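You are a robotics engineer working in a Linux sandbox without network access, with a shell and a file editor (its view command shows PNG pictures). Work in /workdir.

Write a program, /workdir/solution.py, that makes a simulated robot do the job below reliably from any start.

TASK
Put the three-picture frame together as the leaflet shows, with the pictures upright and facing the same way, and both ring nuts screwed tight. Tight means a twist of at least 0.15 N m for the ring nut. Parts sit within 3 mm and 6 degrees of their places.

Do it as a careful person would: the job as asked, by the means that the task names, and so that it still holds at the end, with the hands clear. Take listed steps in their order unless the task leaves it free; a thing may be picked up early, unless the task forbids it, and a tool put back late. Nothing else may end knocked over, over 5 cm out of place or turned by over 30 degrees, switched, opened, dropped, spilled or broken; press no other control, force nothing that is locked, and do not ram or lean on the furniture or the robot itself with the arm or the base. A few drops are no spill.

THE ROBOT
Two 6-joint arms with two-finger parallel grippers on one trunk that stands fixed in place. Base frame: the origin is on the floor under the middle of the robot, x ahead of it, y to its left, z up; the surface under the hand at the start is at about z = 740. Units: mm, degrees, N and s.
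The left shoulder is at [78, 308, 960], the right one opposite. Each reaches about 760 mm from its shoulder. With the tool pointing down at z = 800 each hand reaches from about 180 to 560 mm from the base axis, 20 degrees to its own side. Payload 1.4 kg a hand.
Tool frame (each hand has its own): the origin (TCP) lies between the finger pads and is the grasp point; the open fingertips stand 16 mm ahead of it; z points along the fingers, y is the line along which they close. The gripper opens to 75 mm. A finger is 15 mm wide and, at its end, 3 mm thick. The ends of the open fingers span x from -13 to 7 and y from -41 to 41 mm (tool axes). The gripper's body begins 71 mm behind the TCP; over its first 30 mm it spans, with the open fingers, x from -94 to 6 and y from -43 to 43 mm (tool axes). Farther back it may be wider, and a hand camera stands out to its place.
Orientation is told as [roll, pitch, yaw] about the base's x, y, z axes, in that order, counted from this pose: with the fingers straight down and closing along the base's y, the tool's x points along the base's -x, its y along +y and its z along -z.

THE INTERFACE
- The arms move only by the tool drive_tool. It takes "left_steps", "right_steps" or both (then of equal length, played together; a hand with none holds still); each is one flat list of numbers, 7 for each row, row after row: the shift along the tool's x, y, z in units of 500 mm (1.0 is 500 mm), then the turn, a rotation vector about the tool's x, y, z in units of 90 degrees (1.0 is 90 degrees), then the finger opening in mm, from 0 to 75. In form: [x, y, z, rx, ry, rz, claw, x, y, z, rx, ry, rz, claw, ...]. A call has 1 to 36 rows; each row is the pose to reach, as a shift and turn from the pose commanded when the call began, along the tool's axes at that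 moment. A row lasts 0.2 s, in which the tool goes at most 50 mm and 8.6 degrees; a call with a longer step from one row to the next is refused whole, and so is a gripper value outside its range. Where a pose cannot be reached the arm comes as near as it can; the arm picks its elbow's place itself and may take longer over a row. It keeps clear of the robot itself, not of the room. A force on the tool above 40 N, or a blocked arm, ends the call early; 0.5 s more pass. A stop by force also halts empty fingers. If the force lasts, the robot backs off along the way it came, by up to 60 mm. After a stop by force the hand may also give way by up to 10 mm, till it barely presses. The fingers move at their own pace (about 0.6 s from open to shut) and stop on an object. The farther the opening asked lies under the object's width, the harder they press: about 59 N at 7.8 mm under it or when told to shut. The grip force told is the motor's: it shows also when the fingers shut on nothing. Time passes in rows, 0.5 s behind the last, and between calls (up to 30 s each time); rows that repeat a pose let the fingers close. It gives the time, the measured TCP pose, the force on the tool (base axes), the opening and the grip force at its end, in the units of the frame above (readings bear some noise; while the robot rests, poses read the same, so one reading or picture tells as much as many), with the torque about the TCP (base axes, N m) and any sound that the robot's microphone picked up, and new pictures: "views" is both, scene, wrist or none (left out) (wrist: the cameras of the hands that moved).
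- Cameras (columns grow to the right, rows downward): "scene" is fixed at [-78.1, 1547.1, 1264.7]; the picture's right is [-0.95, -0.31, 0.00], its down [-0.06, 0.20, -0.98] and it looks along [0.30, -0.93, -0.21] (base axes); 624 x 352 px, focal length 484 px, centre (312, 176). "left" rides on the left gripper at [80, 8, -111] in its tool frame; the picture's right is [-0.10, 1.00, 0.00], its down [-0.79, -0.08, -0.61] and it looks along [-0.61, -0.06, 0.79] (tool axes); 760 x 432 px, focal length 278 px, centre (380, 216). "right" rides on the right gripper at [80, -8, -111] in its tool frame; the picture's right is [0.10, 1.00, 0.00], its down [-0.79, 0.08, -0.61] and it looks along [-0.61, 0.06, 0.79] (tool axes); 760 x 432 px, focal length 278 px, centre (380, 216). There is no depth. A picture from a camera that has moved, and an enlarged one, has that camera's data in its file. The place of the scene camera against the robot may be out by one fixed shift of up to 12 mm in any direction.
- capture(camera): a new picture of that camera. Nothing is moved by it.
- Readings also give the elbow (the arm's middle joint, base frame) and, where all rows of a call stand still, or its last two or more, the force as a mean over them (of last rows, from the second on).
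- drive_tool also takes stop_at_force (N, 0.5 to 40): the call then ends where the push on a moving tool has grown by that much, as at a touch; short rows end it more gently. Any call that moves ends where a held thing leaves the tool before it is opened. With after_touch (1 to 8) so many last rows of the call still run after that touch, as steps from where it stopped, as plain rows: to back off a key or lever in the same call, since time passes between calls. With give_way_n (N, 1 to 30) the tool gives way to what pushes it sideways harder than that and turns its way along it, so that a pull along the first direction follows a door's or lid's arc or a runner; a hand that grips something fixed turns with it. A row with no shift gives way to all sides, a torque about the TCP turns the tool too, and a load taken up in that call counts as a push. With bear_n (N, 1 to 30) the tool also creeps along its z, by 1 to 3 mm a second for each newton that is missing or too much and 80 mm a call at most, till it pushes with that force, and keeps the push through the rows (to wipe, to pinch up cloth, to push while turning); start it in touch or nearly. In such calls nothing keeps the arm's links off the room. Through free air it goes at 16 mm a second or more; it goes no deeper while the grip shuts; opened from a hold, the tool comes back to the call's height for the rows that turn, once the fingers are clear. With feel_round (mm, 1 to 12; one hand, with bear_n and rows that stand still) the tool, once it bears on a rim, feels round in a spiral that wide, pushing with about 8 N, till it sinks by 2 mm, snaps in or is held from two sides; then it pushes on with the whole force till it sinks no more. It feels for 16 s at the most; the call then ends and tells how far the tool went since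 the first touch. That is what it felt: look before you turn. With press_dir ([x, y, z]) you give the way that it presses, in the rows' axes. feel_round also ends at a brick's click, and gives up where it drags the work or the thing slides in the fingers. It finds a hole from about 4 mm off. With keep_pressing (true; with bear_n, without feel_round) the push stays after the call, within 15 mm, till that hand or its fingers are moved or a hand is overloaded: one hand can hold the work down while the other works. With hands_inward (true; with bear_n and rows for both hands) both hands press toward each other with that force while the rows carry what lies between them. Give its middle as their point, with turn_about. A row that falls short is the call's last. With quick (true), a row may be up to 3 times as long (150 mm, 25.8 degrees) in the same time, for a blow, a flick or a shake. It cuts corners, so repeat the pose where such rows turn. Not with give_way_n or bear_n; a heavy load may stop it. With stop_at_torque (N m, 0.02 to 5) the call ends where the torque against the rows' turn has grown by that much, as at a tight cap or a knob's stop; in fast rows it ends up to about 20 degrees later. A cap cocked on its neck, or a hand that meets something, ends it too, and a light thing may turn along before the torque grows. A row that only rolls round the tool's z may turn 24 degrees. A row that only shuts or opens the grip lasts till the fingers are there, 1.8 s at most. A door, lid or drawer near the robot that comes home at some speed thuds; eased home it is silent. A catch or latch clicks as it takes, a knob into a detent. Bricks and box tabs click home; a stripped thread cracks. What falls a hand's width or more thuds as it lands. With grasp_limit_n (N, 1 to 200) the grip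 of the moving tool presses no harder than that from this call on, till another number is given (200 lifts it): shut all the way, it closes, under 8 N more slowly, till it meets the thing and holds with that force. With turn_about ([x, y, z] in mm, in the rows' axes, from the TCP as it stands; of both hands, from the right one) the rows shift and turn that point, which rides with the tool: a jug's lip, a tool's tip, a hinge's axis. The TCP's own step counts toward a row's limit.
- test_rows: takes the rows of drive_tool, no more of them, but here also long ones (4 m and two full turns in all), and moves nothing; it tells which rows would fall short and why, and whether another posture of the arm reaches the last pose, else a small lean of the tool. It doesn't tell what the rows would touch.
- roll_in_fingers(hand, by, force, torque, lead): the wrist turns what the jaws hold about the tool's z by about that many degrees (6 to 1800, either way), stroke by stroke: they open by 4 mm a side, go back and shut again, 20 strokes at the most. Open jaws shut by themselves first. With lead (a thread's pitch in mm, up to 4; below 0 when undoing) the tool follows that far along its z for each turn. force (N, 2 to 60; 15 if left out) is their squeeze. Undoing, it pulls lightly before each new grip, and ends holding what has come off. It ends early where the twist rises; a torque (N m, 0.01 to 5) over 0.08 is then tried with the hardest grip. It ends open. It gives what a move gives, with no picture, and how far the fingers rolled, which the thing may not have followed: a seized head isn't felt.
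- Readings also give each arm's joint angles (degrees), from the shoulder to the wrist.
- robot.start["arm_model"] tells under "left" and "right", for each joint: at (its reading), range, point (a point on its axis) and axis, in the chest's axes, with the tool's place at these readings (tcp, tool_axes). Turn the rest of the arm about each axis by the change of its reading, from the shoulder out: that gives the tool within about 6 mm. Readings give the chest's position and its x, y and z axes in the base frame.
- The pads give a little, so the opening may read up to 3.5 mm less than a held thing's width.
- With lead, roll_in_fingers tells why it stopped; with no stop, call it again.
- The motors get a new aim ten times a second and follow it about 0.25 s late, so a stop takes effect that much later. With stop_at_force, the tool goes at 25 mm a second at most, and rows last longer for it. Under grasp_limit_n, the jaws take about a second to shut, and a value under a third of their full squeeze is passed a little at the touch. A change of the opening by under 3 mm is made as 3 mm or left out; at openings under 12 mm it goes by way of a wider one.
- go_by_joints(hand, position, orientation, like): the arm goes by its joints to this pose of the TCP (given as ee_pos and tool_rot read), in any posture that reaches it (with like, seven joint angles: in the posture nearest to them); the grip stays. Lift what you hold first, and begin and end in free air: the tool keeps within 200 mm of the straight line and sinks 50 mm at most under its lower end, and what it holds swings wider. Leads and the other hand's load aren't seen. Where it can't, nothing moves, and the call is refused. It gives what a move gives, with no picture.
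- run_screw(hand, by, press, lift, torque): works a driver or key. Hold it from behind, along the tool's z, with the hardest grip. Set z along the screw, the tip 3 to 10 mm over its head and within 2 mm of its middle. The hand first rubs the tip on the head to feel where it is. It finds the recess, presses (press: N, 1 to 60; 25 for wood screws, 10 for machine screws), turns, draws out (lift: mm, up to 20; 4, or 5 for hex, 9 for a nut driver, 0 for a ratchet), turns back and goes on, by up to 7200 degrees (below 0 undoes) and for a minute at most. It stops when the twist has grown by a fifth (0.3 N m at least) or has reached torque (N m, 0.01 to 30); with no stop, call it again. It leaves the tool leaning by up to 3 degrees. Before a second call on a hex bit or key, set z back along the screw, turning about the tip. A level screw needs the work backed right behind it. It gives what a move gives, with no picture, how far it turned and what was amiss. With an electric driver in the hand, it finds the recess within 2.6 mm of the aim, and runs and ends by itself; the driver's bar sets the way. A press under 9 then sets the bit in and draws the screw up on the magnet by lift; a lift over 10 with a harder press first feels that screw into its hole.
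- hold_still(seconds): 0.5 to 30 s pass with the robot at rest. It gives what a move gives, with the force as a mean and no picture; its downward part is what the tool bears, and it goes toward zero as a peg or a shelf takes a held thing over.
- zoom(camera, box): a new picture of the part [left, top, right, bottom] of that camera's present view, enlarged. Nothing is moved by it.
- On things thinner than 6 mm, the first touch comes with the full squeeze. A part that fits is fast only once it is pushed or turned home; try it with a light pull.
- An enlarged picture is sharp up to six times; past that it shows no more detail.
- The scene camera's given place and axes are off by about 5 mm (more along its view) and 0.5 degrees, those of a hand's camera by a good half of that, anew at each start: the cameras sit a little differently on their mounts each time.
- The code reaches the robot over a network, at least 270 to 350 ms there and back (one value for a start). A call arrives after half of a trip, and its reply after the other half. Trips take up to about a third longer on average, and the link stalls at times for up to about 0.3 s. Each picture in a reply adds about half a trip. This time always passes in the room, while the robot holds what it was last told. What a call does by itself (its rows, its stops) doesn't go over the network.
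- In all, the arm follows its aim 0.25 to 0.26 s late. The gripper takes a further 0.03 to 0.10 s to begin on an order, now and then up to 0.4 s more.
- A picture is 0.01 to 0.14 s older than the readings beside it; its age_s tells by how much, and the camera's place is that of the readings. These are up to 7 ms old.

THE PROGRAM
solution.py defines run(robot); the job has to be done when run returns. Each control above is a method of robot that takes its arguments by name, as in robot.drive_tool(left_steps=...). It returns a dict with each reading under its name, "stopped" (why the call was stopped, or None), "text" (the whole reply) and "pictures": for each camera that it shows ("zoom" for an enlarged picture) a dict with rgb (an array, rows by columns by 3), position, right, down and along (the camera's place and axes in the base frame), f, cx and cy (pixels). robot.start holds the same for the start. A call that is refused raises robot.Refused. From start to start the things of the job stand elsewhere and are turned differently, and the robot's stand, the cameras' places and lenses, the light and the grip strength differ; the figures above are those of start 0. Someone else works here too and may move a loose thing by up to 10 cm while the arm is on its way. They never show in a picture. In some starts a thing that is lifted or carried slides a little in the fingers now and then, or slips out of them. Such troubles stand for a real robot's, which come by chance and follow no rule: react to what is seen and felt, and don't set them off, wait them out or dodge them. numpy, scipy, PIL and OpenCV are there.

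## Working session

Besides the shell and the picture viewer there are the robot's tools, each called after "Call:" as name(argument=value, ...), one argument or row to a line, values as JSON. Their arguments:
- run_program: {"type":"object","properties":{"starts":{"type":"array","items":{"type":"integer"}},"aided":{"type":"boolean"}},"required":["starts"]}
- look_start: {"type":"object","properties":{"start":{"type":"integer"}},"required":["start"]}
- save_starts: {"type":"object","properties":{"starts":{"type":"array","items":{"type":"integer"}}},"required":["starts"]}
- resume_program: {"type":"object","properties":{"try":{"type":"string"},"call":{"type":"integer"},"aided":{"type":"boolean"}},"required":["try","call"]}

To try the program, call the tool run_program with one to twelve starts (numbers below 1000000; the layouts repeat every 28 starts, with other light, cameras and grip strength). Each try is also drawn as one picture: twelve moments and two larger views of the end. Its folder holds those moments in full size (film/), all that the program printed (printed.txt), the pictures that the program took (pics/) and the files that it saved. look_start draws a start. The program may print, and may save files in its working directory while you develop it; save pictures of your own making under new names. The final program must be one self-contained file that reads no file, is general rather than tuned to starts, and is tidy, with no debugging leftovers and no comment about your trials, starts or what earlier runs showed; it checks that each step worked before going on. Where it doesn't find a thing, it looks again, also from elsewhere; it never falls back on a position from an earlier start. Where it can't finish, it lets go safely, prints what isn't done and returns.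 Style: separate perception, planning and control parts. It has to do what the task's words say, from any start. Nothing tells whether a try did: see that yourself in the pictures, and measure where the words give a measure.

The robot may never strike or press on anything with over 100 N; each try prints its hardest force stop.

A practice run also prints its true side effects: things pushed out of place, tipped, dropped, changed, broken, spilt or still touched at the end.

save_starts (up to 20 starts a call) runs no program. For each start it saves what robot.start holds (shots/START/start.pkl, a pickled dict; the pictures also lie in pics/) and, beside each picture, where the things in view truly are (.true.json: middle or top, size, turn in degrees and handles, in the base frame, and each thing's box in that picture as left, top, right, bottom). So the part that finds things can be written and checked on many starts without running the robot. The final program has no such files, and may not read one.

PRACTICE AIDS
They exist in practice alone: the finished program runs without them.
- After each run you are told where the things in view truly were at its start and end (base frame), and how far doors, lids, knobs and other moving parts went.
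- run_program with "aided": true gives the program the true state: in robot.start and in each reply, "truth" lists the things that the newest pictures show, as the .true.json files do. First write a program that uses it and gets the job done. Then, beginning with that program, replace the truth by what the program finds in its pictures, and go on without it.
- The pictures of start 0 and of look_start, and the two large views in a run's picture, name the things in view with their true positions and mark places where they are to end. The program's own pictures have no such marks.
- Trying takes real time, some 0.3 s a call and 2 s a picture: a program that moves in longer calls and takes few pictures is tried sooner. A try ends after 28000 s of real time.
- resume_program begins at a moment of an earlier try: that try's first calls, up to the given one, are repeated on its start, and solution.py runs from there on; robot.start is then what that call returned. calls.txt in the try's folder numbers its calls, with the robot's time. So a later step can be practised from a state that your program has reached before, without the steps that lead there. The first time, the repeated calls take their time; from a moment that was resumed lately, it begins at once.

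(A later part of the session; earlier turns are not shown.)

```bash
cd /workdir; cat src/p3_parts.py src/p5_map.py src/p6_plan.py
```

```text
# ======================================================================================================================
# The things of the job. Seen from the robot, x runs through the finished frame, y along it and z up.
# ======================================================================================================================

D = dict(rod=141.2, r=2.1, s1=40.57, s2=121.6, sx=10.35, sy=9.33, w=17.1, bz=-1.9, hz=-5.1, hin=19.5,
         px=10, py=8.95, gd=4.1, gw=3.35, pb=0.5, cw=35, ct=2.5, cb=0.5, hw=17, hl=150, hh=16, hr=3.4, hy=141.2, hb=12.2,
         nr=8.5, nh=14.95, nc=0.8, nz=27.1, nR=10.74, nt=2.18, nb=3.0, fx=6.3, fz=15.1, f2=-5.2, f3=-24.9, t1=3.12, t2=8.06)
TABLE = 740.0
RAIL_TOP = 773.0
SOCKET_DEPTH = 8.0
SOCKETS = (-121.6, -40.55, 40.55, 121.6)
ROD = 141.2
ROD_TOP = 100.0


def ring_of(points, z):
    return np.c_[points, np.full(len(points), z)]


def rectangle(x, y):
    return np.array([(x, -y), (x, y), (-x, y), (-x, -y)], float)


def circle(radius, count=24):
    angles = np.arange(count) * 2 * np.pi / count
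    return radius * np.c_[np.cos(angles), np.sin(angles)]


def finger_shape(opening, D=D):
    shape = Shape()
    for s in (-1, 1):
        y = s * opening / 2
        shape.mark((D["fx"], y, D["fz"]), (D["f2"], y, D["fz"]), -EZ, -s * EY, DARK)
        shape.mark((D["f2"], y, D["fz"]), (D["f3"], y, -8.9), EX, -s * EY, DARK)
        shape.mark((D["fx"], y + s * D["t1"], 13.1), (D["fx"], y + s * D["t2"], -14.9), EX, s * EY, DARK)
        shape.mark((D["fx"], y, D["fz"]), (D["fx"], y + s * 3, D["fz"]), EX, EZ, DARK)
    return shape


def foot_shape(D=D):
    """The foot rail in its holder, from the middle of its top face."""
    shape, w = Shape(), D["w"]
    shape.solid((-w, -150, -16), (w, 150, 0))
    for s in (-1, 1):
        shape.ridge((s * w, -150, 0), (s * w, 150, 0), EZ, s * EX, DARK)
        shape.ridge((-w, s * 150, 0), (w, s * 150, 0), EZ, s * EY, DARK)
        shape.mark((s * w, -140, D["bz"]), (s * w, 140, D["bz"]), s * EX, EZ, GOLD)
        shape.mark((s * D["hin"], -148, D["hz"]), (s * D["hin"], 148, D["hz"]), s * EX, -EZ, DARK)
        shape.cylinder((0, s * D["rod"], 3), (0, s * D["rod"], 84), D["r"], BRASS)
    for y in (-D["s2"], -D["s1"], D["s1"], D["s2"]):
        shape.patch(ring_of(rectangle(D["sx"], D["sy"]) + (0, y), 0), EZ, DARK)
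    return shape


def post_shape(D=D):
    """A post from the middle of its lower end; the grooves face along y."""
    def section(inset):
        x, y, slot, floor = D["px"] - inset, D["py"] - inset, D["gw"] + inset, D["py"] - D["gd"] - inset
        half = np.array([(x, y), (slot, y), (slot, floor), (-slot, floor), (-slot, y), (-x, y)])
        return np.r_[half, -half]
    shape = Shape()
    shape.loft([ring_of(section(0), 0), ring_of(section(0), 86)], TEAL, ANY)
    shape.solid((D["gw"], -D["py"], 0), (D["px"], D["py"], 86))
    shape.solid((-D["px"], -D["py"], 0), (-D["gw"], D["py"], 86))
    shape.solid((-D["px"], D["gd"] - D["py"], 0), (D["px"], D["py"] - D["gd"], 86))
    return shape


def card_shape(D=D):
    """A picture from the middle of its lower edge; it faces along -x."""
    shape = Shape()
    shape.loft([ring_of(rectangle(D["ct"], D["cw"]), z) for z in (0, 70)], ANY, ANY)
    shape.solid((-2.5, -35, 0), (2.5, 35, 70))
    return shape


def head_shape(D=D):
    """The head rail from the middle of its underside."""
    shape = Shape()
    shape.loft([ring_of(rectangle(D["hw"], D["hl"]), z) for z in (0, D["hh"])], DARK)
    shape.solid((-17, -150, 0), (17, 150, 16))
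    for s in (-1, 1):
        shape.patch(ring_of(circle(D["hr"], 10) + (0, s * D["hy"]), D["hh"]), EZ, DARK)
        shape.mark((s * D["hw"], -140, D["hb"]), (s * D["hw"], 140, D["hb"]), s * EX, EZ, GOLD)
    return shape


def nut_shape(D=D):
    """A ring nut from the middle of its seating face; one looks through its ring along x."""
    shape, r, c, h = Shape(), D["nr"], D["nc"], D["nh"]
    shape.loft([ring_of(circle(radius), z) for radius, z in ((r - c, 0), (r, c), (r, h - c), (r - c, h))], BRASS)
    for box in ((5.8, 5.8), (7.6, 3), (3, 7.6)):
        shape.solid((-box[0], -box[1], 0), (box[0], box[1], h))
    ring = np.c_[np.zeros(12), circle(D["nR"], 12) + (0, D["nz"])]
    for a, b in zip(ring, np.roll(ring, -1, 0)):
        if a[2] + b[2] > 2 * D["nz"] - 19:
            shape.cylinder(a, b, D["nt"], BRASS)
    return shape


class Kind:
    """What things of one sort share: outline, boxes that hide (screen) and boxes to keep clear of (bounds)."""

    def __init__(self, name, shape, bounds, screen=None):
        self.name, self.shape, self.bounds = name, shape, np.array(bounds, float)
        self.screen = shape.boxes if screen is None else np.array(screen, float)
        self.middle = (self.bounds[:, 0].min(0) + self.bounds[:, 1].max(0)) / 2

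    @cached_property
    def balls(self):
        """Points along the edges of the bounds."""
        points = [np.linspace(a, b, int(np.abs(a - b).sum() / 12) + 2) for box in self.bounds
                  for a, b in itertools.combinations(corners_of(box), 2) if np.count_nonzero(a - b) == 1]
        return ring_of(np.unique(np.concatenate(points), axis=0), 0)


FOOT = Kind("foot rail", foot_shape(), [((-17, -150, -16), (17, 150, 0)), ((-40, -167, -33), (40, 167, -5))]
            + [((-2.2, y - 2.2, 0), (2.2, y + 2.2, ROD_TOP)) for y in (-ROD, ROD)])
POST = Kind("post", post_shape(), [((-10, -9, 0), (10, 9, 86))])
CARD = Kind("picture", card_shape(), [((-2.5, -35, 0), (2.5, 35, 70))])
HEAD = Kind("head rail", head_shape(), [((-17, -150, 0), (17, 150, 16))])
NUT = Kind("ring nut", nut_shape(), [((-8.5, -8.5, 0), (8.5, 8.5, 15)), ((-2.2, -13, 15), (2.2, 13, 40))])


# ======================================================================================================================
# Perception: one Kalman filter over the errors of both arms and the poses of all things
# ======================================================================================================================

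class Hand:
    """Where a tool truly is: its arm's readings, put right by what has been learned of that arm.

    The errors are a nudge of each joint's seat, the joints' sag under the arm's weight, their backlash, a nudge of
    the tool that holds only near the present posture, and a nudge of the camera on its mount.
    """
    SEATS, SAG, BACKLASH, DRIFT, MOUNT = slice(0, 36), slice(36, 42), slice(42, 48), slice(48, 54), slice(54, 60)
    USUAL_TORQUES = np.array([0, 9, 5.5, 0.4, 0, 0])
    DRIFT_DOUBT = spread([0.8] * 3, [0.2] * 3)
    DOUBT = block_diag(spread(9, 3, 4, 0.6, 0.6, 0.8), spread(0.5, 0.4, 0.5, 0.3, 1.0, 0.2), spread(0.5, 0.4, 1.0, 0.2, 0.8, 0.25),
                       spread(0.5, 0.4, 2.4, 0.1, 2.0, 0.1), spread(1.3, 0.4, 0.5, 1.4, 0.25, 0.1), spread(1.3, 1.8, 4.0, 0.25, 0.1, 1.7),
                       spread(0.01, 0.04, 0.4, 0.4, 0.5, 0.01), spread(0.04, 0.03, 0.03, 0.02, 0.04, 0.03),
                       DRIFT_DOUBT, spread([2.6] * 3, [0.25] * 3))

    def __init__(self, side):
        self.side, self.block = side, None
        self.errors = np.zeros(len(self.DOUBT))
        self.errors[self.BACKLASH] = 0.13, 0.03, 0.0, 0.0, 0.06, 0.03
        self.reading, self.play, self.opening = None, np.zeros(6), WIDEST

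    @property
    def joints(self):
        return self.reading + self.errors[self.BACKLASH] * self.play

    def links(self, q):
        sag = self.errors[self.SAG] * (weight_torques(self.side, q) - self.USUAL_TORQUES)
        return links(self.side, q + sag, pose(JOINT_PLACES) @ nudge(self.errors[self.SEATS].reshape(6, 6)))

    def tool_at(self, q):
        return self.links(q)[..., 6, :, :] @ nudge(self.errors[self.DRIFT])

    def joints_for(self, T):
        """The joint angles that truly put the tool at T; NaN where it cannot be reached."""
        q = joints_for(self.side, T, loosely=True)
        for last in (False, False, True):
            q = joints_for(self.side, tool_at(self.side, q) @ inv(self.tool_at(q)) @ T, loosely=not last)
        return q

    @property
    def pose(self):
        return self.tool_at(self.joints)

    @property
    def mount(self):
        return camera_mount(self.side) @ nudge(self.errors[self.MOUNT])

    @property
    def camera(self):
        return self.pose @ self.mount

    def jacobian(self, size):
        poses, J = self.links(self.joints), joint_jacobian(self.side, self.joints)
        seats = [adjoint(inv(poses[6]) @ joint @ inv(rotation)) for joint, rotation in zip(poses, joint_turns(self.side, self.joints))]
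        load = weight_torques(self.side, self.joints) - self.USUAL_TORQUES
        H = np.zeros((6, size))
        H[:, self.block] = np.hstack(seats + [J * load, J * self.play, np.eye(6), np.zeros((6, 6))])
        return H

    def camera_jacobian(self, size):
        H = adjoint(inv(self.mount)) @ self.jacobian(size)
        H[:, self.block][:, self.MOUNT] = np.eye(6)
        return H

    def correct(self, step):
        self.errors += step


class Thing:
    """A thing of some kind, at a place on its carrier: a hand, another thing, or None for the table."""

    def __init__(self, kind, place, carrier=None):
        self.kind, self.place, self.carrier, self.block = kind, place, carrier, None

    @property
    def pose(self):
        return self.place if self.carrier is None else self.carrier.pose @ self.place

    def jacobian(self, size):
        H = np.zeros((6, size)) if self.carrier is None else adjoint(inv(self.place)) @ self.carrier.jacobian(size)
        H[:, self.block] = np.eye(6)
        return H

    def correct(self, step):
        self.place = self.place @ nudge(step)


class Map:
    """The two hands, the things, and the joint covariance of all that is unknown about them."""
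    FIT_FLOOR = spread([0.08] * 3, [0.08] * 3)

    def __init__(self):
        self.P, self.things = np.zeros((0, 0)), []
        self.hands = {side: Hand(side) for side in SENSE}
        for hand in self.hands.values():
            self._enter(hand, Hand.DOUBT)

    def _enter(self, body, doubt):
        body.block = slice(len(self.P), len(self.P) + len(doubt))
        self.P = block_diag(self.P, doubt)

    def add(self, kind, place, doubt, carrier=None):
        thing = Thing(kind, place, carrier)
        self._enter(thing, doubt)
        self.things.append(thing)
        return thing

    def remove(self, thing):
        self.things.remove(thing)

    def put(self, thing, place, doubt, carrier=None):
        """Forgets what was known of a thing's place and starts from this one."""
        thing.place, thing.carrier = place, carrier
        self.P[thing.block], self.P[:, thing.block] = 0, 0
        self.P[thing.block, thing.block] = doubt

    def loosen(self, thing, doubt):
        self.P[thing.block, thing.block] += doubt

    def moved(self, hand, degrees):
        """The error that was local to a hand's posture fades as the arm leaves that posture."""
        keep = np.exp(-degrees / 30)
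        drift = slice(hand.block.start + Hand.DRIFT.start, hand.block.start + Hand.DRIFT.stop)
        hand.errors[Hand.DRIFT] *= keep
        self.P[drift] *= keep
        self.P[:, drift] *= keep
        self.P[drift, drift] += (1 - keep ** 2) * Hand.DRIFT_DOUBT

    def _update(self, H, gain, pull):
        """A Kalman step in information form: `pull` is the measurement times its information `gain`."""
        lever = self.P @ H.T @ np.linalg.inv(np.eye(len(H)) + gain @ H @ self.P @ H.T)
        step = lever @ pull
        self.P = self.P - lever @ gain @ H @ self.P
        self.P = (self.P + self.P.T) / 2
        for body in [*self.hands.values(), *self.things]:
            body.correct(step[body.block])

    def relative(self, body, base):
        """A body's pose on another body, the rows that tie its nudge to the state, and its covariance."""
        place = inv(base.pose) @ body.pose
        H = body.jacobian(len(self.P)) - adjoint(inv(place)) @ base.jacobian(len(self.P))
        return place, H, H @ self.P @ H.T

    def expect(self, body, hand):
        """The same for a body's pose in a hand's camera."""
        seen = inv(hand.camera) @ body.pose
        H = body.jacobian(len(self.P)) - adjoint(inv(seen)) @ hand.camera_jacobian(len(self.P))
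        return seen, H, H @ self.P @ H.T + 1e-6 * np.eye(6)

    def saw(self, body, hand, fit):
        """Takes in a fit that was made with the present expectation as its prior."""
        seen, H, doubt = self.expect(body, hand)
        temper = np.linalg.inv(5 * np.eye(6) + fit.information @ self.FIT_FLOOR)
        self._update(H, temper @ fit.information, temper @ (fit.information + np.linalg.inv(doubt)) @ offset(seen, fit.seen))

    def rests(self, thing, point, height, sigma, base=None):
        """Takes in that a point of a thing is at this height, over the floor or over another thing's origin."""
        place, H = (thing.pose, thing.jacobian(len(self.P))) if base is None else self.relative(thing, base)[:2]
        row = np.r_[place[2, :3], np.radians(np.cross(point, place[2, :3]))][None] @ H
        self._update(row, np.eye(1) / sigma ** 2, np.array([height - apply(place, point)[2]]) / sigma ** 2)

    def blockers(self, hand, but=None):
        """What may hide something from a hand's camera."""
        back = inv(hand.camera)
        found = [(back @ other.pose, gripper_boxes(other.opening), 0.7 if other is hand else 4.0)
                 for other in self.hands.values() if other is not but]
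        return found + [(back @ thing.pose, thing.kind.screen, 0.5) for thing in self.things if thing is not but]


# ======================================================================================================================
# Planning: clearance, routes and viewpoints
# ======================================================================================================================

class Trouble(Exception):
    """A step cannot go on as planned."""


TRUNK = np.array([((-200, -380, 0), (120, 380, 1100))], float)
ARM_BOXES = {1: np.array([((-45, -45, -45), (45, 45, 309))], float), 2: np.array([((-45, -45, -45), (290, 45, 105))], float)}


def box_distance(points, boxes):
    """How far points lie outside the nearest box; below zero inside one."""
    beyond = np.maximum(boxes[:, 0] - points[..., None, :], points[..., None, :] - boxes[:, 1])
    return (np.linalg.norm(np.maximum(beyond, 0), axis=-1) + np.minimum(beyond.max(-1), 0)).min(-1)


def strain(q):
    """How near a posture is to a straight elbow or to the end of a joint's range; infinite where there is none."""
    room = np.minimum(q - JOINT_RANGES[0], JOINT_RANGES[1] - q) / (15, 15, 45, 15, 15, 12)
    return np.nan_to_num(np.square(np.maximum(1 - room, 0)).sum(-1), nan=np.inf)


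def joint_path(side, corners, length=32.0, degrees=6.0):
    """Joint angles, row by row, along straight joint-space legs; the tool starts and stops softly."""
    fine = np.concatenate([np.linspace(a, b, 40)[bool(k):] for k, (a, b) in enumerate(zip(corners, corners[1:]))])
    steps = offset(tool_at(side, fine[:-1]), tool_at(side, fine[1:]))
    rows = np.r_[0, np.cumsum(np.maximum(np.linalg.norm(steps[:, :3], axis=1) / length, np.linalg.norm(steps[:, 3:], axis=1) / degrees))]
    pace = np.ones(int(rows[-1]) + 3)
    pace[[0, -1]], pace[[1, -2]] = 0.3, 0.7
    marks = np.cumsum(pace) / pace.sum() * rows[-1]
    return np.stack([np.interp(marks, rows, column) for column in fine.T], 1)


class Planner:
    """Finds poses and routes that are within reach and clear of everything on the map."""

    def __init__(self, world):
        self.world = world

    def clearance(self, T, balls, but=()):
        """For each pose, the gap between balls that ride on it and the table and the things that are not carried."""
        points = apply(T, balls[:, :3])
        gap = points[..., 2] - TABLE
        for thing in self.world.things:
            if thing not in but and not isinstance(thing.carrier, Hand):
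                local = apply(inv(thing.pose), points)
                around = np.array([thing.kind.bounds[:, 0].min(0), thing.kind.bounds[:, 1].max(0)])
                near = np.all((local > around[0] - 90) & (local < around[1] + 90), -1)
                gap[near] = np.minimum(gap[near], box_distance(local[near], thing.kind.bounds))
        return (gap - balls[:, 3]).min(-1)

    def elbow_room(self, hand, q):
        """For each posture, the gap between the hand with its forearm and the rest of the robot."""
        poses = hand.links(q)
        balls = gripper_balls(hand.opening)[::3]
        forearm = np.array([(x, 0, 55) for x in (60, 130, 190, 245)], float)
        points = np.concatenate([apply(poses[:, 6], balls[:, :3]), apply(poses[:, 2], forearm)], 1)
        other = next(h for h in self.world.hands.values() if h is not hand)
        theirs = other.links(other.joints)
        bulk = np.array([((-94, -62, -260), (110, 62, -50)), ((-60, -50, -50), (8, 50, 16))], float)
        gap = np.min([box_distance(apply(inv(theirs[k]), points), boxes) for k, boxes in {6: bulk, **ARM_BOXES}.items()], 0)
        gap = (gap - np.r_[balls[:, 3], [45] * 4]).min(1)
        return np.minimum(gap, (box_distance(points[:, :-4], TRUNK) - balls[:, 3]).min(1))

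    def bulk(self, hand):
        """The balls of a hand and of what it carries."""
        loads = [np.c_[apply(t.place, t.kind.balls[:, :3]), t.kind.balls[:, 3]] for t in self.world.things if t.carrier is hand]
        return np.concatenate([gripper_balls(hand.opening)] + loads)

    def raised(self, hand, q, height):
        """The posture with the tool higher, and drawn in toward the shoulder where it has to be."""
        T = tool_at(hand.side, q)
        inward = unit((shoulder(hand.side) - T[:3, 3]) * (1, 1, 0))
        choices = joints_for(hand.side, pose(np.outer((0, 0.3, 0.6, 1.0), inward) * height + height * EZ) @ T)
        return next((choice for choice in choices if np.isfinite(choice).all()), q)

    def route(self, hand, goal):
        """Joint angles that lead to the posture `goal`, over the things if the straight way is not clear."""
        start, balls = hand.joints, self.bulk(hand)
        ends = np.minimum(self.clearance(hand.tool_at(np.array([start, goal])), balls), 25)
        options = []
        for first, last in sorted(itertools.product((0, 40, 90, 150), repeat=2), key=sum):
            corners = [start, self.raised(hand, start, first), self.raised(hand, goal, last), goal]
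            probe = joint_path(hand.side, corners, 8.0, 3.0)
            poses = hand.tool_at(probe)
            along = np.cumsum(np.r_[0, np.linalg.norm(np.diff(poses[:, :3, 3], axis=0), axis=1)])
            wanted = np.minimum(np.minimum(ends[0] + 0.25 * along, ends[1] + 0.25 * (along[-1] - along)) - 3, 25)
            short = max((wanted - self.clearance(poses, balls)).max(), (15 - self.elbow_room(hand, probe[::3])).max())
            if short <= 0:
                return joint_path(hand.side, corners)
            options.append((short, corners))
        short, corners = min(options, key=lambda option: option[0])
        if short > 15:
            raise Trouble(f"the {hand.side} arm has no clear way")
        return joint_path(hand.side, corners)

    def viewpoint(self, hand, point, distance, wanted=None, room=25.0):
        """A posture in which the camera sees a point past the fingertips, if given looking along `wanted`."""
        azimuth = np.degrees(np.arctan2(*(point - shoulder(hand.side))[1::-1]))
        swing, lean, roll, far = (g.ravel() for g in np.meshgrid(np.arange(-90, 91, 30), np.arange(-10, 61, 10),
                                                                 np.arange(-90, 91, 30), (1.0, 1.25, 1.6)))
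        R = turn(2, azimuth + swing) @ turn(1, -lean) @ turn(2, roll) @ FINGERS_DOWN
        ray = unit(np.array([-0.36, 0, 1]))
        poses = pose(point) @ R @ pose(-hand.mount[:3, 3] - np.outer(distance * far, ray))
        q = hand.joints_for(poses)
        cost = 0.5 * strain(q) + np.abs(q - hand.joints).max(1) / 150 + 2 * (far - 1)
        cost += 3 * (1 - (R[:, :3, :3] @ ray) @ unit(np.array([0.5, 0, -1]) if wanted is None else wanted))
        balls = self.bulk(hand)
        for k in np.argsort(np.nan_to_num(cost, nan=np.inf))[:min(200, np.isfinite(cost).sum())]:
            if self.clearance(poses[k:k + 1], balls)[0] > room and self.elbow_room(hand, q[k:k + 1])[0] > 40:
                return q[k]
        raise Trouble(f"the {hand.side} camera cannot be brought there")
```

```bash
cd /workdir; cat src/p7_ctrl.py src/dev_base.py src/dev_collect.py src/off.py; cat dev/tr.py
```

```text
# ======================================================================================================================
# Control: the link to the robot, and arms that make up for their own friction
# ======================================================================================================================

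class Link:
    """Makes the calls, and hands every reading on to the map."""

    def __init__(self, robot, world):
        self.robot, self.world = robot, world
        self.read(robot.start)

    def call(self, control, **arguments):
        try:
            reply = getattr(self.robot, control)(**arguments)
        except self.robot.Refused as refusal:
            raise Trouble(f"{control} was refused: {refusal}") from refusal
        self.read(reply)
        return reply

    def read(self, reply):
        for side, hand in self.world.hands.items():
            if side + "_ee_pos" not in reply:
                continue
            q = np.delete(np.array(reply[side + "_joint angles"], float), 2)
            tool = pose(reply[side + "_ee_pos"], Rotation.from_euler("xyz", reply[side + "_tool_rot"], degrees=True).as_matrix())
            J = joint_jacobian(side, q)
            q += np.linalg.solve(J.T @ J + 0.5 * np.eye(6), J.T @ offset(tool_at(side, q), tool @ FINGERS_DOWN))
            if hand.reading is not None:
                hand.play = np.clip(hand.play - (q - hand.reading) / 0.15, -1, 1)
                self.world.moved(hand, np.abs(q - hand.reading).max())
            hand.reading, hand.opening = q, float(reply[side + "_grip_width"])


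class Arm:
    """Moves one hand. A joint stops short of its command by a lag that depends on the way it last went;
    the commands lead by that lag, which is learned as the arm moves."""
    FRICTION = np.array([0.38, 0.8, 0.68, 0.42, 0.42, 0.4])
    SCATTER = np.array([(0.04, 0.10, 0.12, 0.20, 0.20, 0.18), (0.08, 0.25, 0.25, 0.25, 0.22, 0.20)])

    def __init__(self, link, hand):
        self.link, self.hand, self.side = link, hand, hand.side
        self.commanded, self.jaws = None, WIDEST
        self.centre, self.band, self.way = np.zeros(6), self.FRICTION.copy(), np.zeros(6)

    def synchronise(self):
        """Gives the arm an absolute command, so that the rows that follow start from a known pose."""
        self.commanded = tool_at(self.side, self.hand.reading + self.centre)
        angles = Rotation.from_matrix((self.commanded @ inv(FINGERS_DOWN))[:3, :3]).as_euler("xyz", degrees=True)
        self.link.call("go_by_joints", hand=self.side, position=self.commanded[:3, 3].tolist(), orientation=angles.tolist())

    def send(self, poses, jaws=None, **options):
        """Commands these poses, a row each."""
        jaws = np.broadcast_to(self.jaws if jaws is None else jaws, len(poses))
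        for first in range(0, len(poses), 36):
            part = slice(first, first + 36)
            rows = np.c_[offset(self.commanded, poses[part]) / (500, 500, 500, 90, 90, 90), jaws[part]]
            reply = self.link.call("drive_tool", **{self.side + "_steps": rows.ravel().tolist()}, **options)
            self.commanded, self.jaws = poses[part][-1], float(jaws[part][-1])
            if reply["stopped"]:
                self.commanded = tool_at(self.side, self.hand.reading + self.centre)
                raise Trouble(f"the {self.side} arm was stopped: {reply['stopped']}")
        return reply

    def follow(self, path, free=True, **options):
        """Takes the joints along a path. With `free`, nothing is in the way, and the lag is learned from the end."""
        hand, path = self.hand, np.asarray(path, float)
        if not np.isfinite(path).all():
            raise Trouble(f"the {self.side} arm cannot reach")
        anchor = hand.joints
        way, run, aims = np.zeros(6), np.zeros(6), []
        for q in path:
            going = np.abs(q - anchor) > np.where(way == np.sign(q - anchor), 0.0, 0.06)
            turned = going & (np.sign(q - anchor) != way)
            run = np.where(turned, 0, run) + going * np.abs(q - anchor)
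            way, anchor = np.where(going, np.sign(q - anchor), way), np.where(going, q, anchor)
            aims.append(anchor + way * self.band)
        poses = tool_at(self.side, np.array(aims) + self.centre)
        reply = self.send(stack([self.commanded @ nudge(offset(self.commanded, poses[0]) / 2), poses]), **options)
        hand.play = np.where(run > 1.0, -way, hand.play)
        self.way = np.where(way != 0, way, self.way)
        if free:
            short = np.clip(anchor - hand.joints, -1, 1) * (run > 0.3)
            self.centre += 0.3 * short - 0.02 * self.centre
            self.band = np.clip(self.band + 0.1 * short * way, 0.6 * self.FRICTION, 1.5 * self.FRICTION)
        return reply

    def glide(self, *goals, pace=6.0, about=(0, 0, 0), **options):
        """Goes through the tool poses on straight lines for the tool's point `about`, by `pace` mm a row."""
        point = pose(about)
        corners = [T @ point for T in (self.hand.pose, *goals)]
        poses = []
        for a, b in zip(corners, corners[1:]):
            d = offset(a, b)
            count = int(max(np.linalg.norm(d[:3]) / pace, np.linalg.norm(d[3:]) / min(0.6 * pace, 5.0))) + 1
            poses.append(a @ nudge(np.outer(np.arange(1, count + 1) / count, d)) @ inv(point))
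        return self.follow(self.hand.joints_for(stack(poses)), **options)

    def settle(self, goal, within=0.5, degrees=0.7, about=(0, 0, 0), rounds=4):
        """Corrects the pose by the readings, each time with those joints that promise the smallest error left."""
        point, weights = pose(about), np.r_[[1 / within] * 3, [1 / degrees] * 3]
        for done in range(rounds + 1):
            miss = weights * offset(self.hand.pose @ point, goal @ point)
            if max(np.linalg.norm(miss[:3]), np.linalg.norm(miss[3:])) < 1 or done == rounds:
                return max(np.linalg.norm(miss[:3]), np.linalg.norm(miss[3:])) < 1
            J = weights[:, None] * (adjoint(inv(point)) @ joint_jacobian(self.side, self.hand.joints))
            options = []
            for used in np.array(list(itertools.product((False, True), repeat=6)))[1:]:
                step = np.zeros(6)
                step[used] = np.linalg.solve(J[:, used].T @ J[:, used] + 0.05 * np.eye(used.sum()), J[:, used].T @ miss)
                step[np.abs(step) < 0.065] = 0
                scatter = np.where(step * self.way > 0, *self.SCATTER) * (step != 0)
                options.append((np.square(J @ step - miss).sum() + np.square(J * scatter).sum() + 1e3 * (not step.any()), step))
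            self.follow([self.hand.joints + min(options, key=lambda option: option[0])[1]])

    def set_jaws(self, opening, rows=3, **options):
        return self.send(stack([self.commanded] * rows), opening, **options)


class Eye:
    """Takes pictures with one hand's camera and corrects the map by them."""

    def __init__(self, link, hand):
        self.link, self.world, self.hand = link, link.world, hand

    def shoot(self, points=None, margin=12.0):
        """The whole picture, or the closest enlargement that shows these points with a margin in mm."""
        if points is not None:
            seen = apply(inv(self.hand.camera), np.reshape(points, (-1, 3)))
            pixels = self.focal * seen[:, :2] / np.maximum(seen[:, 2:], 1) + self.size / 2
            rim = self.focal * margin / max(seen[:, 2].min(), 50)
            half = self.size / 2 * max(1 / 6, ((np.ptp(pixels, axis=0) + 2 * rim) / self.size).max())
            if half[0] < 0.42 * self.size[0]:
                middle = np.clip((pixels.min(0) + pixels.max(0)) / 2, half, self.size - half)
                reply = self.link.call("zoom", camera=self.hand.side, box=np.r_[middle - half, middle + half].tolist())
                return Shot(reply["pictures"]["zoom"])
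        return Shot(self.link.call("capture", camera=self.hand.side)["pictures"][self.hand.side])

    @cached_property
    def focal(self):
        return float(self.link.robot.start["pictures"][self.hand.side]["f"])

    @cached_property
    def size(self):
        return np.array(np.shape(self.link.robot.start["pictures"][self.hand.side]["rgb"])[1::-1], float)

    def fit(self, shot, body, shape=None, least=0.55):
        """Fits a thing where it is expected, and corrects the map if enough of its outline is found there."""
        seen, _, doubt = self.world.expect(body, self.hand)
        fit = fit_shape(shape or body.kind.shape, seen, shot, self.world.blockers(self.hand, body), doubt)
        step = offset(seen, fit.seen)
        fit.found = fit.support > least and fit.pieces >= 8 and step @ np.linalg.solve(doubt, step) < 60
        if fit.found:
            self.world.saw(body, self.hand, fit)
        return fit


import pickle, traceback, time
np.set_printoptions(precision=2, suppress=True, linewidth=200)
VIEWS = []; NOTES = []
def note(*a):
    NOTES.append(' '.join(str(x) for x in a))
_fit = Eye.fit
def fit_logged(self, shot, body, shape=None, *a, **k):
    seen, _, doubt = self.world.expect(body, self.hand); bl = self.world.blockers(self.hand, body); t0 = time.process_time()
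    f = _fit(self, shot, body, shape, *a, **k)
    name = 'fingers' if isinstance(body, Hand) else body.kind.name
    if not hasattr(shot, 'jpg'): shot.jpg = cv2.imencode('.jpg', shot.rgb[..., ::-1], [1, 97, cv2.IMWRITE_JPEG_SAMPLING_FACTOR, cv2.IMWRITE_JPEG_SAMPLING_FACTOR_444])[1]
    VIEWS.append(dict(jpg=shot.jpg, f=shot.f, cx=shot.centre[0] + .5, cy=shot.centre[1] + .5, name=name, side=self.hand.side, expected=seen, doubt=doubt, blockers=bl,
                      seen=f.seen, support=f.support, found=f.found, opening=self.hand.opening, camera=self.hand.camera, reading=self.hand.reading.copy(), call=CALLS[0]))
    note('  v%d' % (len(VIEWS) - 1), self.hand.side[0], name, 'z%.1f' % (shot.f / 278), 'sup %.2f' % f.support, f.pieces, '' if f.found else 'LOST', offset(seen, f.seen), 'sd', np.sqrt(np.diag(doubt)).round(1), '%.1fs' % (time.process_time() - t0))
    return f
Eye.fit = fit_logged
CALLS = [0]; TRUTH = {}
_call = Link.call
def call_logged(self, control, **k):
    CALLS[0] += 1
    r = _call(self, control, **k)
    if r.get('truth'): TRUTH['last'] = r['truth']
    if r.get('stopped'): note('STOP', CALLS[0], r['stopped'])
    return r
Link.call = call_logged
_settle = Arm.settle
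def settle_logged(self, goal, within=0.5, degrees=0.7, about=(0, 0, 0), rounds=4):
    c = CALLS[0]; m = lambda: apply(self.hand.pose, about) - apply(goal, about); m0 = m()
    r = _settle(self, goal, within, degrees, about, rounds)
    note('  settle', self.side[0], 'c%d' % CALLS[0], m0, '->', m(), 'rot', offset(goal, self.hand.pose)[3:], 'n', CALLS[0] - c, r, 'q4 %.0f' % self.hand.joints[2])
    return r
Arm.settle = settle_logged
def dump():
    pickle.dump(VIEWS, open('views.pkl', 'wb')); open('notes.txt', 'w').write('\n'.join(NOTES) + '\n')
def truths(robot):
    T = {}
    for t in robot.start['truth']: T.setdefault(t['name'], []).append(t)
    return T
def true_pose(t, kind, sign=1):
    return pose(t['centre']) @ turn(2, t['yaw'] + 90) @ turn(1, sign * t['tilt']) @ pose(-kind.middle)
def run(robot):
  try:
    W = Map(); link = Link(robot, W); P = Planner(W)
    arms = {s: Arm(link, h) for s, h in W.hands.items()}; eyes = {s: Eye(link, h) for s, h in W.hands.items()}
    def go(s, q): arms[s].follow(P.route(W.hands[s], q))
    def park(s): go(s, joints_for(s, shift(260, -SENSE[s] * 430, 1000) @ FINGERS_DOWN))
    for s in arms: arms[s].synchronise(); park(s)
    rng = np.random.default_rng(1); seen = {}
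    for s in arms:
        for y in (-SENSE[s] * 330, -SENSE[s] * 90):
            for x in (380, 540):
                go(s, P.viewpoint(W.hands[s], np.array([x, y, 750.]), 380, room=150)); sh = eyes[s].shoot()
                eyes[s].fit(sh, W.hands[s], finger_shape(W.hands[s].opening), 2)
                for t in TRUTH['last']: seen[t['name'], tuple(t['centre'])] = t
        for g in (45, 75):
            arms[s].set_jaws(g); h = W.hands[s]
            eyes[s].fit(eyes[s].shoot(apply(h.pose, [(0, -g / 2, 5), (0, g / 2, 5)]), 12), h, finger_shape(h.opening))
        park(s)
    things = []
    for (n, c), t in seen.items():
        kind = {'grooved post': POST, 'head rail': HEAD, 'ring nut': NUT}.get(n, CARD if n.endswith('picture') else None)
        if n == 'foot rail': foot = W.add(FOOT, shift(c[0], c[1], RAIL_TOP), spread([.5] * 3, [.2] * 3))
        if kind: things.append(W.add(kind, true_pose(t, kind), spread([.5] * 3, [.5] * 3) if kind is not NUT else spread([1.5] * 3, [3] * 3))); things[-1].t = t
    for s in arms:
        h = W.hands[s]
        for k in range(3):
            go(s, P.viewpoint(h, foot.pose[:3, 3] + (0, -SENSE[s] * 40, 0), 260, np.array([.5, (k - 1) * .5 + SENSE[s] * .3, -1])))
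            eyes[s].fit(eyes[s].shoot(), foot)
        mine = [t for t in things if (t.kind in (POST, NUT)) == (s == 'left')]
        for t in [t for t in mine if t.kind is not POST] + [t for t in mine if t.kind is POST][:2]:
            for k in range(3):
                c = apply(t.pose, t.kind.middle); a = rng.uniform(-1, 1) * .5 + (k - 1) * 1.1
                go(s, P.viewpoint(h, c, {HEAD: 230, NUT: 180}.get(t.kind, 190), np.array([np.cos(a), np.sin(a), -rng.uniform(.7, 1.5)])))
                sh = eyes[s].shoot()
                for o in [foot] + things:
                    if o.kind in (FOOT, HEAD, POST) and o is not t and sh.inside(sh.project(apply(inv(h.camera) @ o.pose, o.kind.middle)), 20): eyes[s].fit(sh, o, None, .7)
                sh = eyes[s].shoot(apply(t.pose, t.kind.balls[:, :3]), 8)
                if t.kind is NUT and k == 0:
                    sup = []
                    for sg in (1, -1):
                        t.place = true_pose(t.t, NUT, sg); sup.append(eyes[s].fit(sh, t, None, 2).support)
                    t.place = true_pose(t.t, NUT, (1, -1)[int(np.argmax(sup))]); note('nut sign', sup)
                eyes[s].fit(sh, t)
        park(s); note(s, h.errors.reshape(5, 6))
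  except Exception: traceback.print_exc()
  finally: dump()
import sys,pickle,glob
exec(''.join(open(f).read() for f in sorted(glob.glob('/workdir/src/p[0-9]*.py'))))
np.set_printoptions(precision=2,suppress=True,linewidth=200)
def load(d):
    V=pickle.load(open(d+'/views.pkl','rb'))
    for i,v in enumerate(V): v['i']=i; v['run']=d
    return V
def shot_of(v): return Shot(dict(rgb=cv2.imdecode(v['jpg'],1)[...,::-1],f=v['f'],cx=v['cx'],cy=v['cy']))
def shape_of(v):
    if v['name']=='fingers': return finger_shape(v['opening'])
    return next(k for k in globals().values() if isinstance(k,Kind) and k.name==v['name']).shape
def draw(shot,shape,seen,bl,img=None,col=(0,255,0)):
    if img is None: img=np.ascontiguousarray(shot.rgb).copy()
    for e in shot.project(apply(seen,visible_pieces(shape,seen,shot,bl,8)[0])):
        cv2.line(img,tuple(np.rint(e[0]*16).astype(int)),tuple(np.rint(e.mean(0)*16).astype(int)),col,1,cv2.LINE_AA,4)
    return img
def tile(ims,cols,name='view/a.png',scale=1):
    h=max(i.shape[0] for i in ims); w=max(i.shape[1] for i in ims)
    m=np.zeros((h*((len(ims)+cols-1)//cols),w*cols,3),np.uint8)
    for k,i in enumerate(ims): m[k//cols*h:k//cols*h+i.shape[0],k%cols*w:k%cols*w+i.shape[1]]=i
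    cv2.imwrite(name,cv2.resize(m,None,fx=scale,fy=scale,interpolation=cv2.INTER_AREA)[...,::-1])
def picture(V,i,expected=False,plain=False):
    v=V[i]; sh=shot_of(v); img=np.ascontiguousarray(sh.rgb).copy()
    for u in V:
        if u['call']==v['call'] and not plain:
            if expected: draw(sh,shape_of(u),u['expected'],u['blockers'],img,(255,0,255))
            draw(sh,shape_of(u),u['seen'],u['blockers'],img,(0,255,0) if u['found'] else (255,0,0))
    img=np.ascontiguousarray(img[::-1,::-1]); cv2.putText(img,'v%d'%i,(4,18),0,.6,(255,0,255),2); return img
def bundle(make,G,free,views,rounds=3,give=1.0,tight=0.3):
    G=dict(G); nf=len(free)
    for it in range(rounds):
        H=np.zeros((nf,nf)); b=np.zeros(nf); tot=[]; sup=[]
        for v in views:
            sh=make(G,v); shs=[make({**G,k:G[k]+1e-3},v) for k in free]
            shot=v.setdefault('shot',None) or shot_of(v); v['shot']=shot; S=v.get('spread',np.eye(6)*25)
            f=refine(sh,v['seen'],shot,v['blockers'],S,v.get('prior',v['seen']),(give,0.5)); v['seen']=seen=f.seen; sup.append(f.support); v['support']=f.support
            pc,ti=visible_pieces(sh,seen,shot,v['blockers'])
            if len(pc)<8: continue
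            ends=shot.project(apply(seen,pc)); n=outward(ends); per=shot.f/apply(seen,pc.mean(1))[:,2]
            wh,st=edge_candidates(shot,ends,ti,int(np.clip(2*np.median(per),3,30))); noise=np.hypot(.35,.08*per)
            w=st*np.exp(-.5*(wh/((5 if it<rounds-2 else 3)*noise[:,None]))**2); k=w.argmax(1); i=np.arange(len(k)); r=wh[i,k]; w=w[i,k]/noise**2
            J=np.zeros((len(r),nf+6)); J[:,-6:]=pixel_jacobian(shot,seen,pc.mean(1),n)
            for j,s2 in enumerate(shs):
                p2,_=visible_pieces(s2,seen,shot,v['blockers'])
                if len(p2)==len(pc): J[:,j]=np.clip(((shot.project(apply(seen,p2)).mean(1)-ends.mean(1))*n).sum(1)/1e-3,-30,30)
            tot.append(np.sqrt((w*r*r/per**2).sum()/w.sum()))
            A=J.T@(w[:,None]*J); c=J.T@(w*r); Si=np.linalg.inv(S); K=np.linalg.inv(A[-6:,-6:]+Si); c6=c[-6:]+Si@offset(seen,v.get('prior',seen))
            H+=A[:-6,:-6]-A[:-6,-6:]@K@A[-6:,:-6]; b+=c[:-6]-A[:-6,-6:]@K@c6
        H+=np.eye(nf)*tight; x=np.linalg.solve(H,b); sd=np.sqrt(np.diag(np.linalg.inv(H)))
        for j,k in enumerate(free): G[k]+=x[j]
        if it in(0,rounds-1): print('rms mm %.3f sup %.3f'%(np.mean(tot),np.mean(sup)),' '.join('%s=%.2f(%.2f)'%(k,G[k],sd[j]) for j,k in enumerate(free)))
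    return G
if __name__=='__main__' and sys.argv[0].endswith('off.py'):
    a=sys.argv[1:]; flags=[x for x in a if x[0]=='-']; a=[x for x in a if x[0]!='-']; V=load(a[0]); ids=[int(x) for x in a[1:]]
    tile([picture(V,i,'-e' in flags,'-p' in flags) for i in ids],1 if len(ids)==1 else 2 if len(ids)<=4 else 3,scale=1 if len(ids)==1 else 0.9 if len(ids)<=4 else 0.62)
import json,glob,numpy as np
def things(k):
    out={}
    for f in sorted(glob.glob(f'shots/{k}/pics/*.true.json')):
        for t in json.load(open(f))['things']:
            out.setdefault((t['name'],tuple(t.get('centre',t.get('top')))),t)
    T={}
    for (n,c),t in out.items(): T.setdefault(n,[]).append(t)
    return T
if __name__=='__main__':
    T=things(3)
    for n in T: print({k:v for k,v in T[n][0].items() if k not in('box',)})
    for k in range(20):
        T=things(k); t=T['frame post tray'][0]; a=np.radians(t['turn_deg']+90) if 'turn_deg' in t else None
        if a is None: a=np.radians([v for kk,v in t.items() if 'turn' in kk or 'yaw' in kk][0]+90)
        R=np.array([[np.cos(a),np.sin(a)],[-np.sin(a),np.cos(a)]]); c=np.array(t['centre'][:2])
        s=' | '.join('%s rel %s r %d %s'%([int(v) for v in n['centre']],(R@(n['centre'][:2]-c)).round().astype(int),np.hypot(n['centre'][0]-60,n['centre'][1]-300),[int(v) for kk,v in n.items() if 'turn' in kk or 'yaw' in kk or 'tilt' in kk]) for n in T.get('ring nut',[]))
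        print(k,'H',T.get('frame holder',[{'centre':[0,0]}])[0]['centre'][:2],'L',T.get('picture frame leaflet',[{'centre':[0,0]}])[0]['centre'][:2],s)
```

View /workdir/start0/pics/000_scene.png

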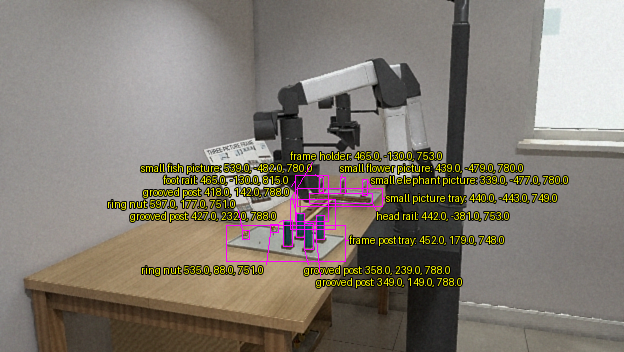

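```bash
cd /workdir; python3 dev/tr.py; head -40 runs/011_start7/notes.txt | cut -c1-150; ls runs/011_start7; python3 src/off.py -p runs/011_start7 0 1 2 3
```

```text
{'name': 'grooved post', 'centre': [286.0, 301.0, 788.0], 'size': [18.0, 20.0, 86.0], 'yaw': -75.0, 'tilt': 0, 'foot_top_z': [745.0, 831.0]}
{'name': 'small flower picture', 'centre': [378.0, -449.0, 780.0], 'size': [70.0, 5.0, 70.0], 'yaw': -92.0, 'tilt': 0, 'foot_top_z': [745.0, 815.0]}
{'name': 'small elephant picture', 'centre': [278.0, -445.0, 780.0], 'size': [70.0, 5.0, 70.0], 'yaw': -92.0, 'tilt': 0, 'foot_top_z': [745.0, 815.0]}
{'name': 'small fish picture', 'centre': [478.0, -452.0, 780.0], 'size': [70.0, 5.0, 70.0], 'yaw': -92.0, 'tilt': 0, 'foot_top_z': [745.0, 815.0]}
{'name': 'head rail', 'centre': [381.0, -351.0, 753.0], 'size': [300.0, 34.0, 16.0], 'yaw': -2.0, 'tilt': 0, 'foot_top_z': [745.0, 761.0]}
{'name': 'ring nut', 'centre': [554.0, 254.0, 754.0], 'size': [26.0, 17.0, 37.0], 'yaw': 110.0, 'tilt': 88, 'foot_top_z': [745.0, 763.0]}
{'name': 'small picture tray', 'centre': [379.0, -413.0, 749.0], 'size': [210.0, 330.0, 19.0], 'yaw': -92.0, 'tilt': 0, 'foot_top_z': [740.0, 759.0]}
{'name': 'frame post tray', 'centre': [396.0, 278.0, 748.0], 'size': [210.0, 330.0, 17.0], 'yaw': -75.0, 'tilt': 0, 'foot_top_z': [740.0, 757.0]}
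0 H [465.0, -130.0] L [0, 0] [597, 177, 751] rel [144  13] r 550 [-161, 105] | [535, 88, 751] rel [ 92 -82] r 520 [-138, 105]
1 H [465.0, -80.0] L [0, 0] [551, 104, 746] rel [ 105 -147] r 528 [113, 105] | [606, 214, 753] rel [152 -33] r 552 [155, 92]
2 H [415.0, -130.0] L [712.0, -57.0] [493, 162, 751] rel [ 94 -18] r 454 [-165, 105] | [527, 235, 751] rel [125  56] r 471 [62, 105]
3 H [0, 0] L [0, 0] [554, 254, 754] rel [146 -64] r 496 [110, 88] | [528, 298, 751] rel [133 -15] r 468 [-66, 105]
4 H [515.0, -130.0] L [0, 0] [589, 131, 751] rel [119 -40] r 555 [-65, 105] | [572, 195, 751] rel [98 23] r 522 [-30, 105]
5 H [0, 0] L [0, 0] [540, 260, 751] rel [102  -8] r 481 [-100, 105] | [590, 292, 754] rel [149  29] r 530 [64, 88]
6 H [0, 0] L [0, 0] [561, 299, 751] rel [ 91 -41] r 501 [177, 105] | [592, 347, 751] rel [122   7] r 534 [8, 105]
7 H [0, 0] L [0, 0] [570, 240, 763] rel [70 50] r 513 [-90, 0] | [664, 75, 746] rel [ 164 -115] r 644 [-66, 102]
8 H [465.0, -80.0] L [728.0, -89.0] [518, 157, 751] rel [ 99 -83] r 479 [-115, 105] | [651, 279, 746] rel [228  44] r 591 [24, 105]
9 H [415.0, -30.0] L [0, 0] [551, 329, 751] rel [132   4] r 491 [168, 105] | [576, 135, 746] rel [ 167 -189] r 541 [167, 105]
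10 H [465.0, 20.0] L [0, 0] [562, 218, 746] rel [ 108 -137] r 508 [-179, 105] | [539, 367, 751] rel [87 12] r 483 [-123, 105]
11 H [0, 0] L [0, 0] [653, 322, 752] rel [149  48] r 593 [19, 98] | [576, 233, 763] rel [ 70 -39] r 520 [-89, 0]
12 H [0, 0] L [0, 0] [622, 204, 751] rel [135 -26] r 570 [82, 105] | [637, 62, 746] rel [ 157 -167] r 624 [117, 105]
13 H [465.0, -80.0] L [0, 0] [527, 153, 751] rel [ 74 -66] r 489 [-43, 105] | [537, 216, 751] rel [86 -3] r 484 [41, 105]
14 H [465.0, 20.0] L [0, 0] [514, 356, 751] rel [72  0] r 457 [161, 105] | [633, 201, 746] rel [ 202 -146] r 581 [7, 105]
15 H [0, 0] L [0, 0] [556, 331, 752] rel [150   0] r 496 [172, 100] | [522, 264, 751] rel [118 -68] r 463 [-16, 105]
16 H [0, 0] L [0, 0] [636, 195, 746] rel [200  29] r 585 [2, 105] | [519, 127, 751] rel [ 95 -57] r 490 [-53, 105]
17 H [465.0, -30.0] L [0, 0] [586, 319, 751] rel [101 -25] r 526 [-14, 105] | [572, 265, 751] rel [ 85 -78] r 513 [77, 105]
18 H [465.0, -80.0] L [0, 0] [531, 192, 751] rel [107 -27] r 483 [-121, 105] | [560, 275, 751] rel [130  58] r 500 [39, 105]
19 H [0, 0] L [0, 0] [509, 369, 751] rel [123 -25] r 454 [108, 105] | [473, 418, 751] rel [80 18] r 429 [118, 105]
  v0 l fingers z1.0 sup 0.79 22 LOST [-0.88 -0.23 -6.47 -0.01 -0.21  0.13] sd [2.6 2.6 2.5 0.3 0.3 0.3] 0.2s
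  v1 l fingers z1.0 sup 0.79 22 LOST [-0.9  -0.23 -6.42 -0.02 -0.21  0.13] sd [2.6 2.6 2.5 0.3 0.3 0.3] 0.1s
  v2 l fingers z1.0 sup 0.79 22 LOST [-0.84 -0.24 -6.62 -0.01 -0.22  0.15] sd [2.6 2.6 2.5 0.3 0.3 0.3] 0.1s
  v3 l fingers z1.0 sup 0.78 22 LOST [-0.89 -0.24 -6.45 -0.02 -0.21  0.13] sd [2.6 2.6 2.5 0.3 0.3 0.3] 0.1s
  v4 l fingers z5.6 sup 0.85 32  [-0.86 -0.17 -6.28  0.26 -0.1   0.13] sd [2.6 2.6 2.5 0.3 0.3 0.3] 0.5s
  v5 l fingers z3.8 sup 0.56 34  [-0.09 -0.12 -0.14 -0.01  0.14 -0.03] sd [0.2 0.1 0.3 0.2 0.3 0.2] 0.2s
  v6 r fingers z1.0 sup 0.85 22 LOST [ 1.85  1.79 -4.88 -0.32 -0.13  0.53] sd [2.6 2.6 2.5 0.3 0.3 0.3] 0.1s
  v7 r fingers z1.0 sup 0.77 22 LOST [ 1.37  1.51 -3.05 -0.1  -0.04 -0.03] sd [2.6 2.6 2.5 0.3 0.3 0.3] 0.1s
  v8 r fingers z1.0 sup 0.78 22 LOST [ 1.4   1.56 -3.01 -0.14 -0.01  0.09] sd [2.6 2.6 2.5 0.3 0.3 0.3] 0.1s
  v9 r fingers z1.0 sup 0.81 22 LOST [ 1.39  1.51 -3.12 -0.08 -0.04 -0.05] sd [2.6 2.6 2.5 0.3 0.3 0.3] 0.1s
  v10 r fingers z5.6 sup 0.83 34  [ 1.44  1.45 -2.94 -0.21 -0.09 -0.25] sd [2.6 2.6 2.5 0.3 0.3 0.3] 0.5s
  v11 r fingers z3.8 sup 0.51 34 LOST [-0.19  0.06  0.36  0.05  0.07  0.25] sd [0.2 0.1 0.3 0.2 0.3 0.2] 0.2s
  v12 l foot rail z1.0 sup 0.93 90  [1.31 4.89 1.12 0.21 1.66 1.67] sd [22.1 22.4 27.2  2.9  2.9  2.9] 1.2s
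  v13 l foot rail z1.0 sup 0.93 79  [ 1.33  0.26  1.83 -0.05  0.04 -0.15] sd [1.7 1.9 2.1 0.5 0.5 0.4] 0.4s
  v14 l foot rail z1.0 sup 0.94 77  [-0.19  0.2   0.84 -0.03  0.15 -0.03] sd [0.5 0.5 0.7 0.2 0.3 0.1] 0.0s
  v15 l post z1.0 sup 0.70 35 LOST [-3.78 -5.02 -0.51 -1.01  1.4  -1.77] sd [1.9 1.8 2.1 0.7 0.7 0.6] 0.2s
  v16 l post z1.0 sup 0.81 58  [-1.47 -1.28 -8.74  1.74  0.25 -0.55] sd [1.8 1.6 1.7 0.7 0.7 0.6] 0.3s
  v17 l post z1.0 sup 0.69 28 LOST [-0.53 -0.78 -0.12  0.54  1.06 -2.04] sd [0.9 0.8 1.  0.6 0.6 0.6] 0.1s
  v18 l ring nut z4.8 sup 0.68 56 LOST [ 0.81 -1.83 -3.48 -0.53  1.88  2.68] sd [1.6 1.7 1.7 3.  3.  3. ] 0.3s
  v19 l ring nut z4.8 sup 0.68 56 LOST [ 0.81 -1.83 -3.48 -0.53  1.88  2.68] sd [1.6 1.7 1.7 3.  3.  3. ] 0.2s
nut sign [0.6817463539213503, 0.6817463539213503]
  v20 l ring nut z4.8 sup 0.68 56  [ 0.81 -1.83 -3.48 -0.53  1.88  2.68] sd [1.6 1.7 1.7 3.  3.  3. ] 0.2s
  v21 l post z1.0 sup 0.71 49  [-0.66 -1.07 -1.66 -0.62  0.03 -0.42] sd [0.9 1.  1.  0.4 0.3 0.4] 0.3s
  v22 l post z1.0 sup 0.71 38  [-0.55 -0.97 -0.28  0.52  1.21 -0.09] sd [0.8 0.7 0.9 0.6 0.6 0.6] 0.1s
  v23 l ring nut z5.1 sup 0.66 56  [ 0.31  0.68  0.   -0.16  0.19  0.42] sd [0.4 0.6 0.9 0.5 0.3 0.5] 0.3s
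  v24 l post z1.0 sup 0.72 54  [ 1.45 -1.92 -0.31 -0.67  0.03 -0.13] sd [1.3 1.4 1.5 0.6 0.5 0.5] 0.5s
  v25 l ring nut z5.3 sup 0.54 70 LOST [ 1.03  1.22  1.17  0.04  0.34 -0.56] sd [0.5 0.7 0.9 0.4 0.3 0.5] 0.4s
  v26 l head rail z1.0 sup 0.00 0 LOST [0. 0. 0. 0. 0. 0.] sd [1.5 3.4 4.1 0.7 0.6 0.6] 0.0s
  v27 l ring nut z4.3 sup 0.19 66 LOST [ 0.43  5.1  -0.45  5.48 -6.81  5.4 ] sd [2.5 2.  1.9 3.  3.  3. ] 0.4s
  v28 l ring nut z4.3 sup 0.59 64 LOST [ -4.9   -0.21   1.96  -1.3    0.25 -15.77] sd [2.4 2.1 2.2 3.  3.  3. ] 0.2s
nut sign [0.19401089977716093, 0.5861389695818242]
  v29 l ring nut z4.3 sup 0.59 64  [ -4.9   -0.21   1.96  -1.3    0.25 -15.77] sd [2.4 2.1 2.2 3.  3.  3. ] 0.2s
  v30 l ring nut z4.6 sup 0.68 64  [-2.47 -3.53 -1.9   0.38 -1.71  0.  ] sd [1.3 1.4 1.4 0.9 0.7 0.7] 0.4s
  v31 l ring nut z4.4 sup 0.60 74  [-1.65 -1.29 -1.   -2.09 -0.61 -0.54] sd [1.1 1.1 1.2 0.6 0.5 0.5] 0.4s
  v32 l foot rail z1.0 sup 0.87 44  [-9.44 -1.45 -1.01  0.6   1.82 -0.2 ] sd [3.6 1.6 4.1 0.5 0.6 0.4] 0.3s
  v33 l post z1.0 sup 0.81 42  [-0.04 -2.54  0.23  0.47  1.08  0.78] sd [1.2 1.1 1.2 0.5 0.6 0.5] 0.3s
  v34 l post z1.0 sup 0.76 49  [ 0.87 -2.07 -0.76 -0.06  0.39  0.32] sd [0.7 1.  0.9 0.3 0.3 0.3] 0.1s
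  v35 l post z1.0 sup 0.65 21 LOST [ 0.01 -0.3  -0.22  0.17 -0.25  0.21] sd [0.6 0.7 0.6 0.3 0.3 0.3] 0.1s
  v36 l head rail z1.0 sup 0.87 24  [ 0.48 -0.05 -4.75  0.76 -0.32  0.13] sd [0.8 1.1 1.1 0.5 0.5 0.5] 0.1s
  v37 l post z3.7 sup 0.80 88  [ 1.44 -2.39 -2.08  0.05  0.54  0.64] sd [0.7 0.8 0.8 0.5 0.5 0.5] 0.4s
calls.txt
film
film.png
notes.txt
pics
printed.txt
solution.py
views.pkl
```

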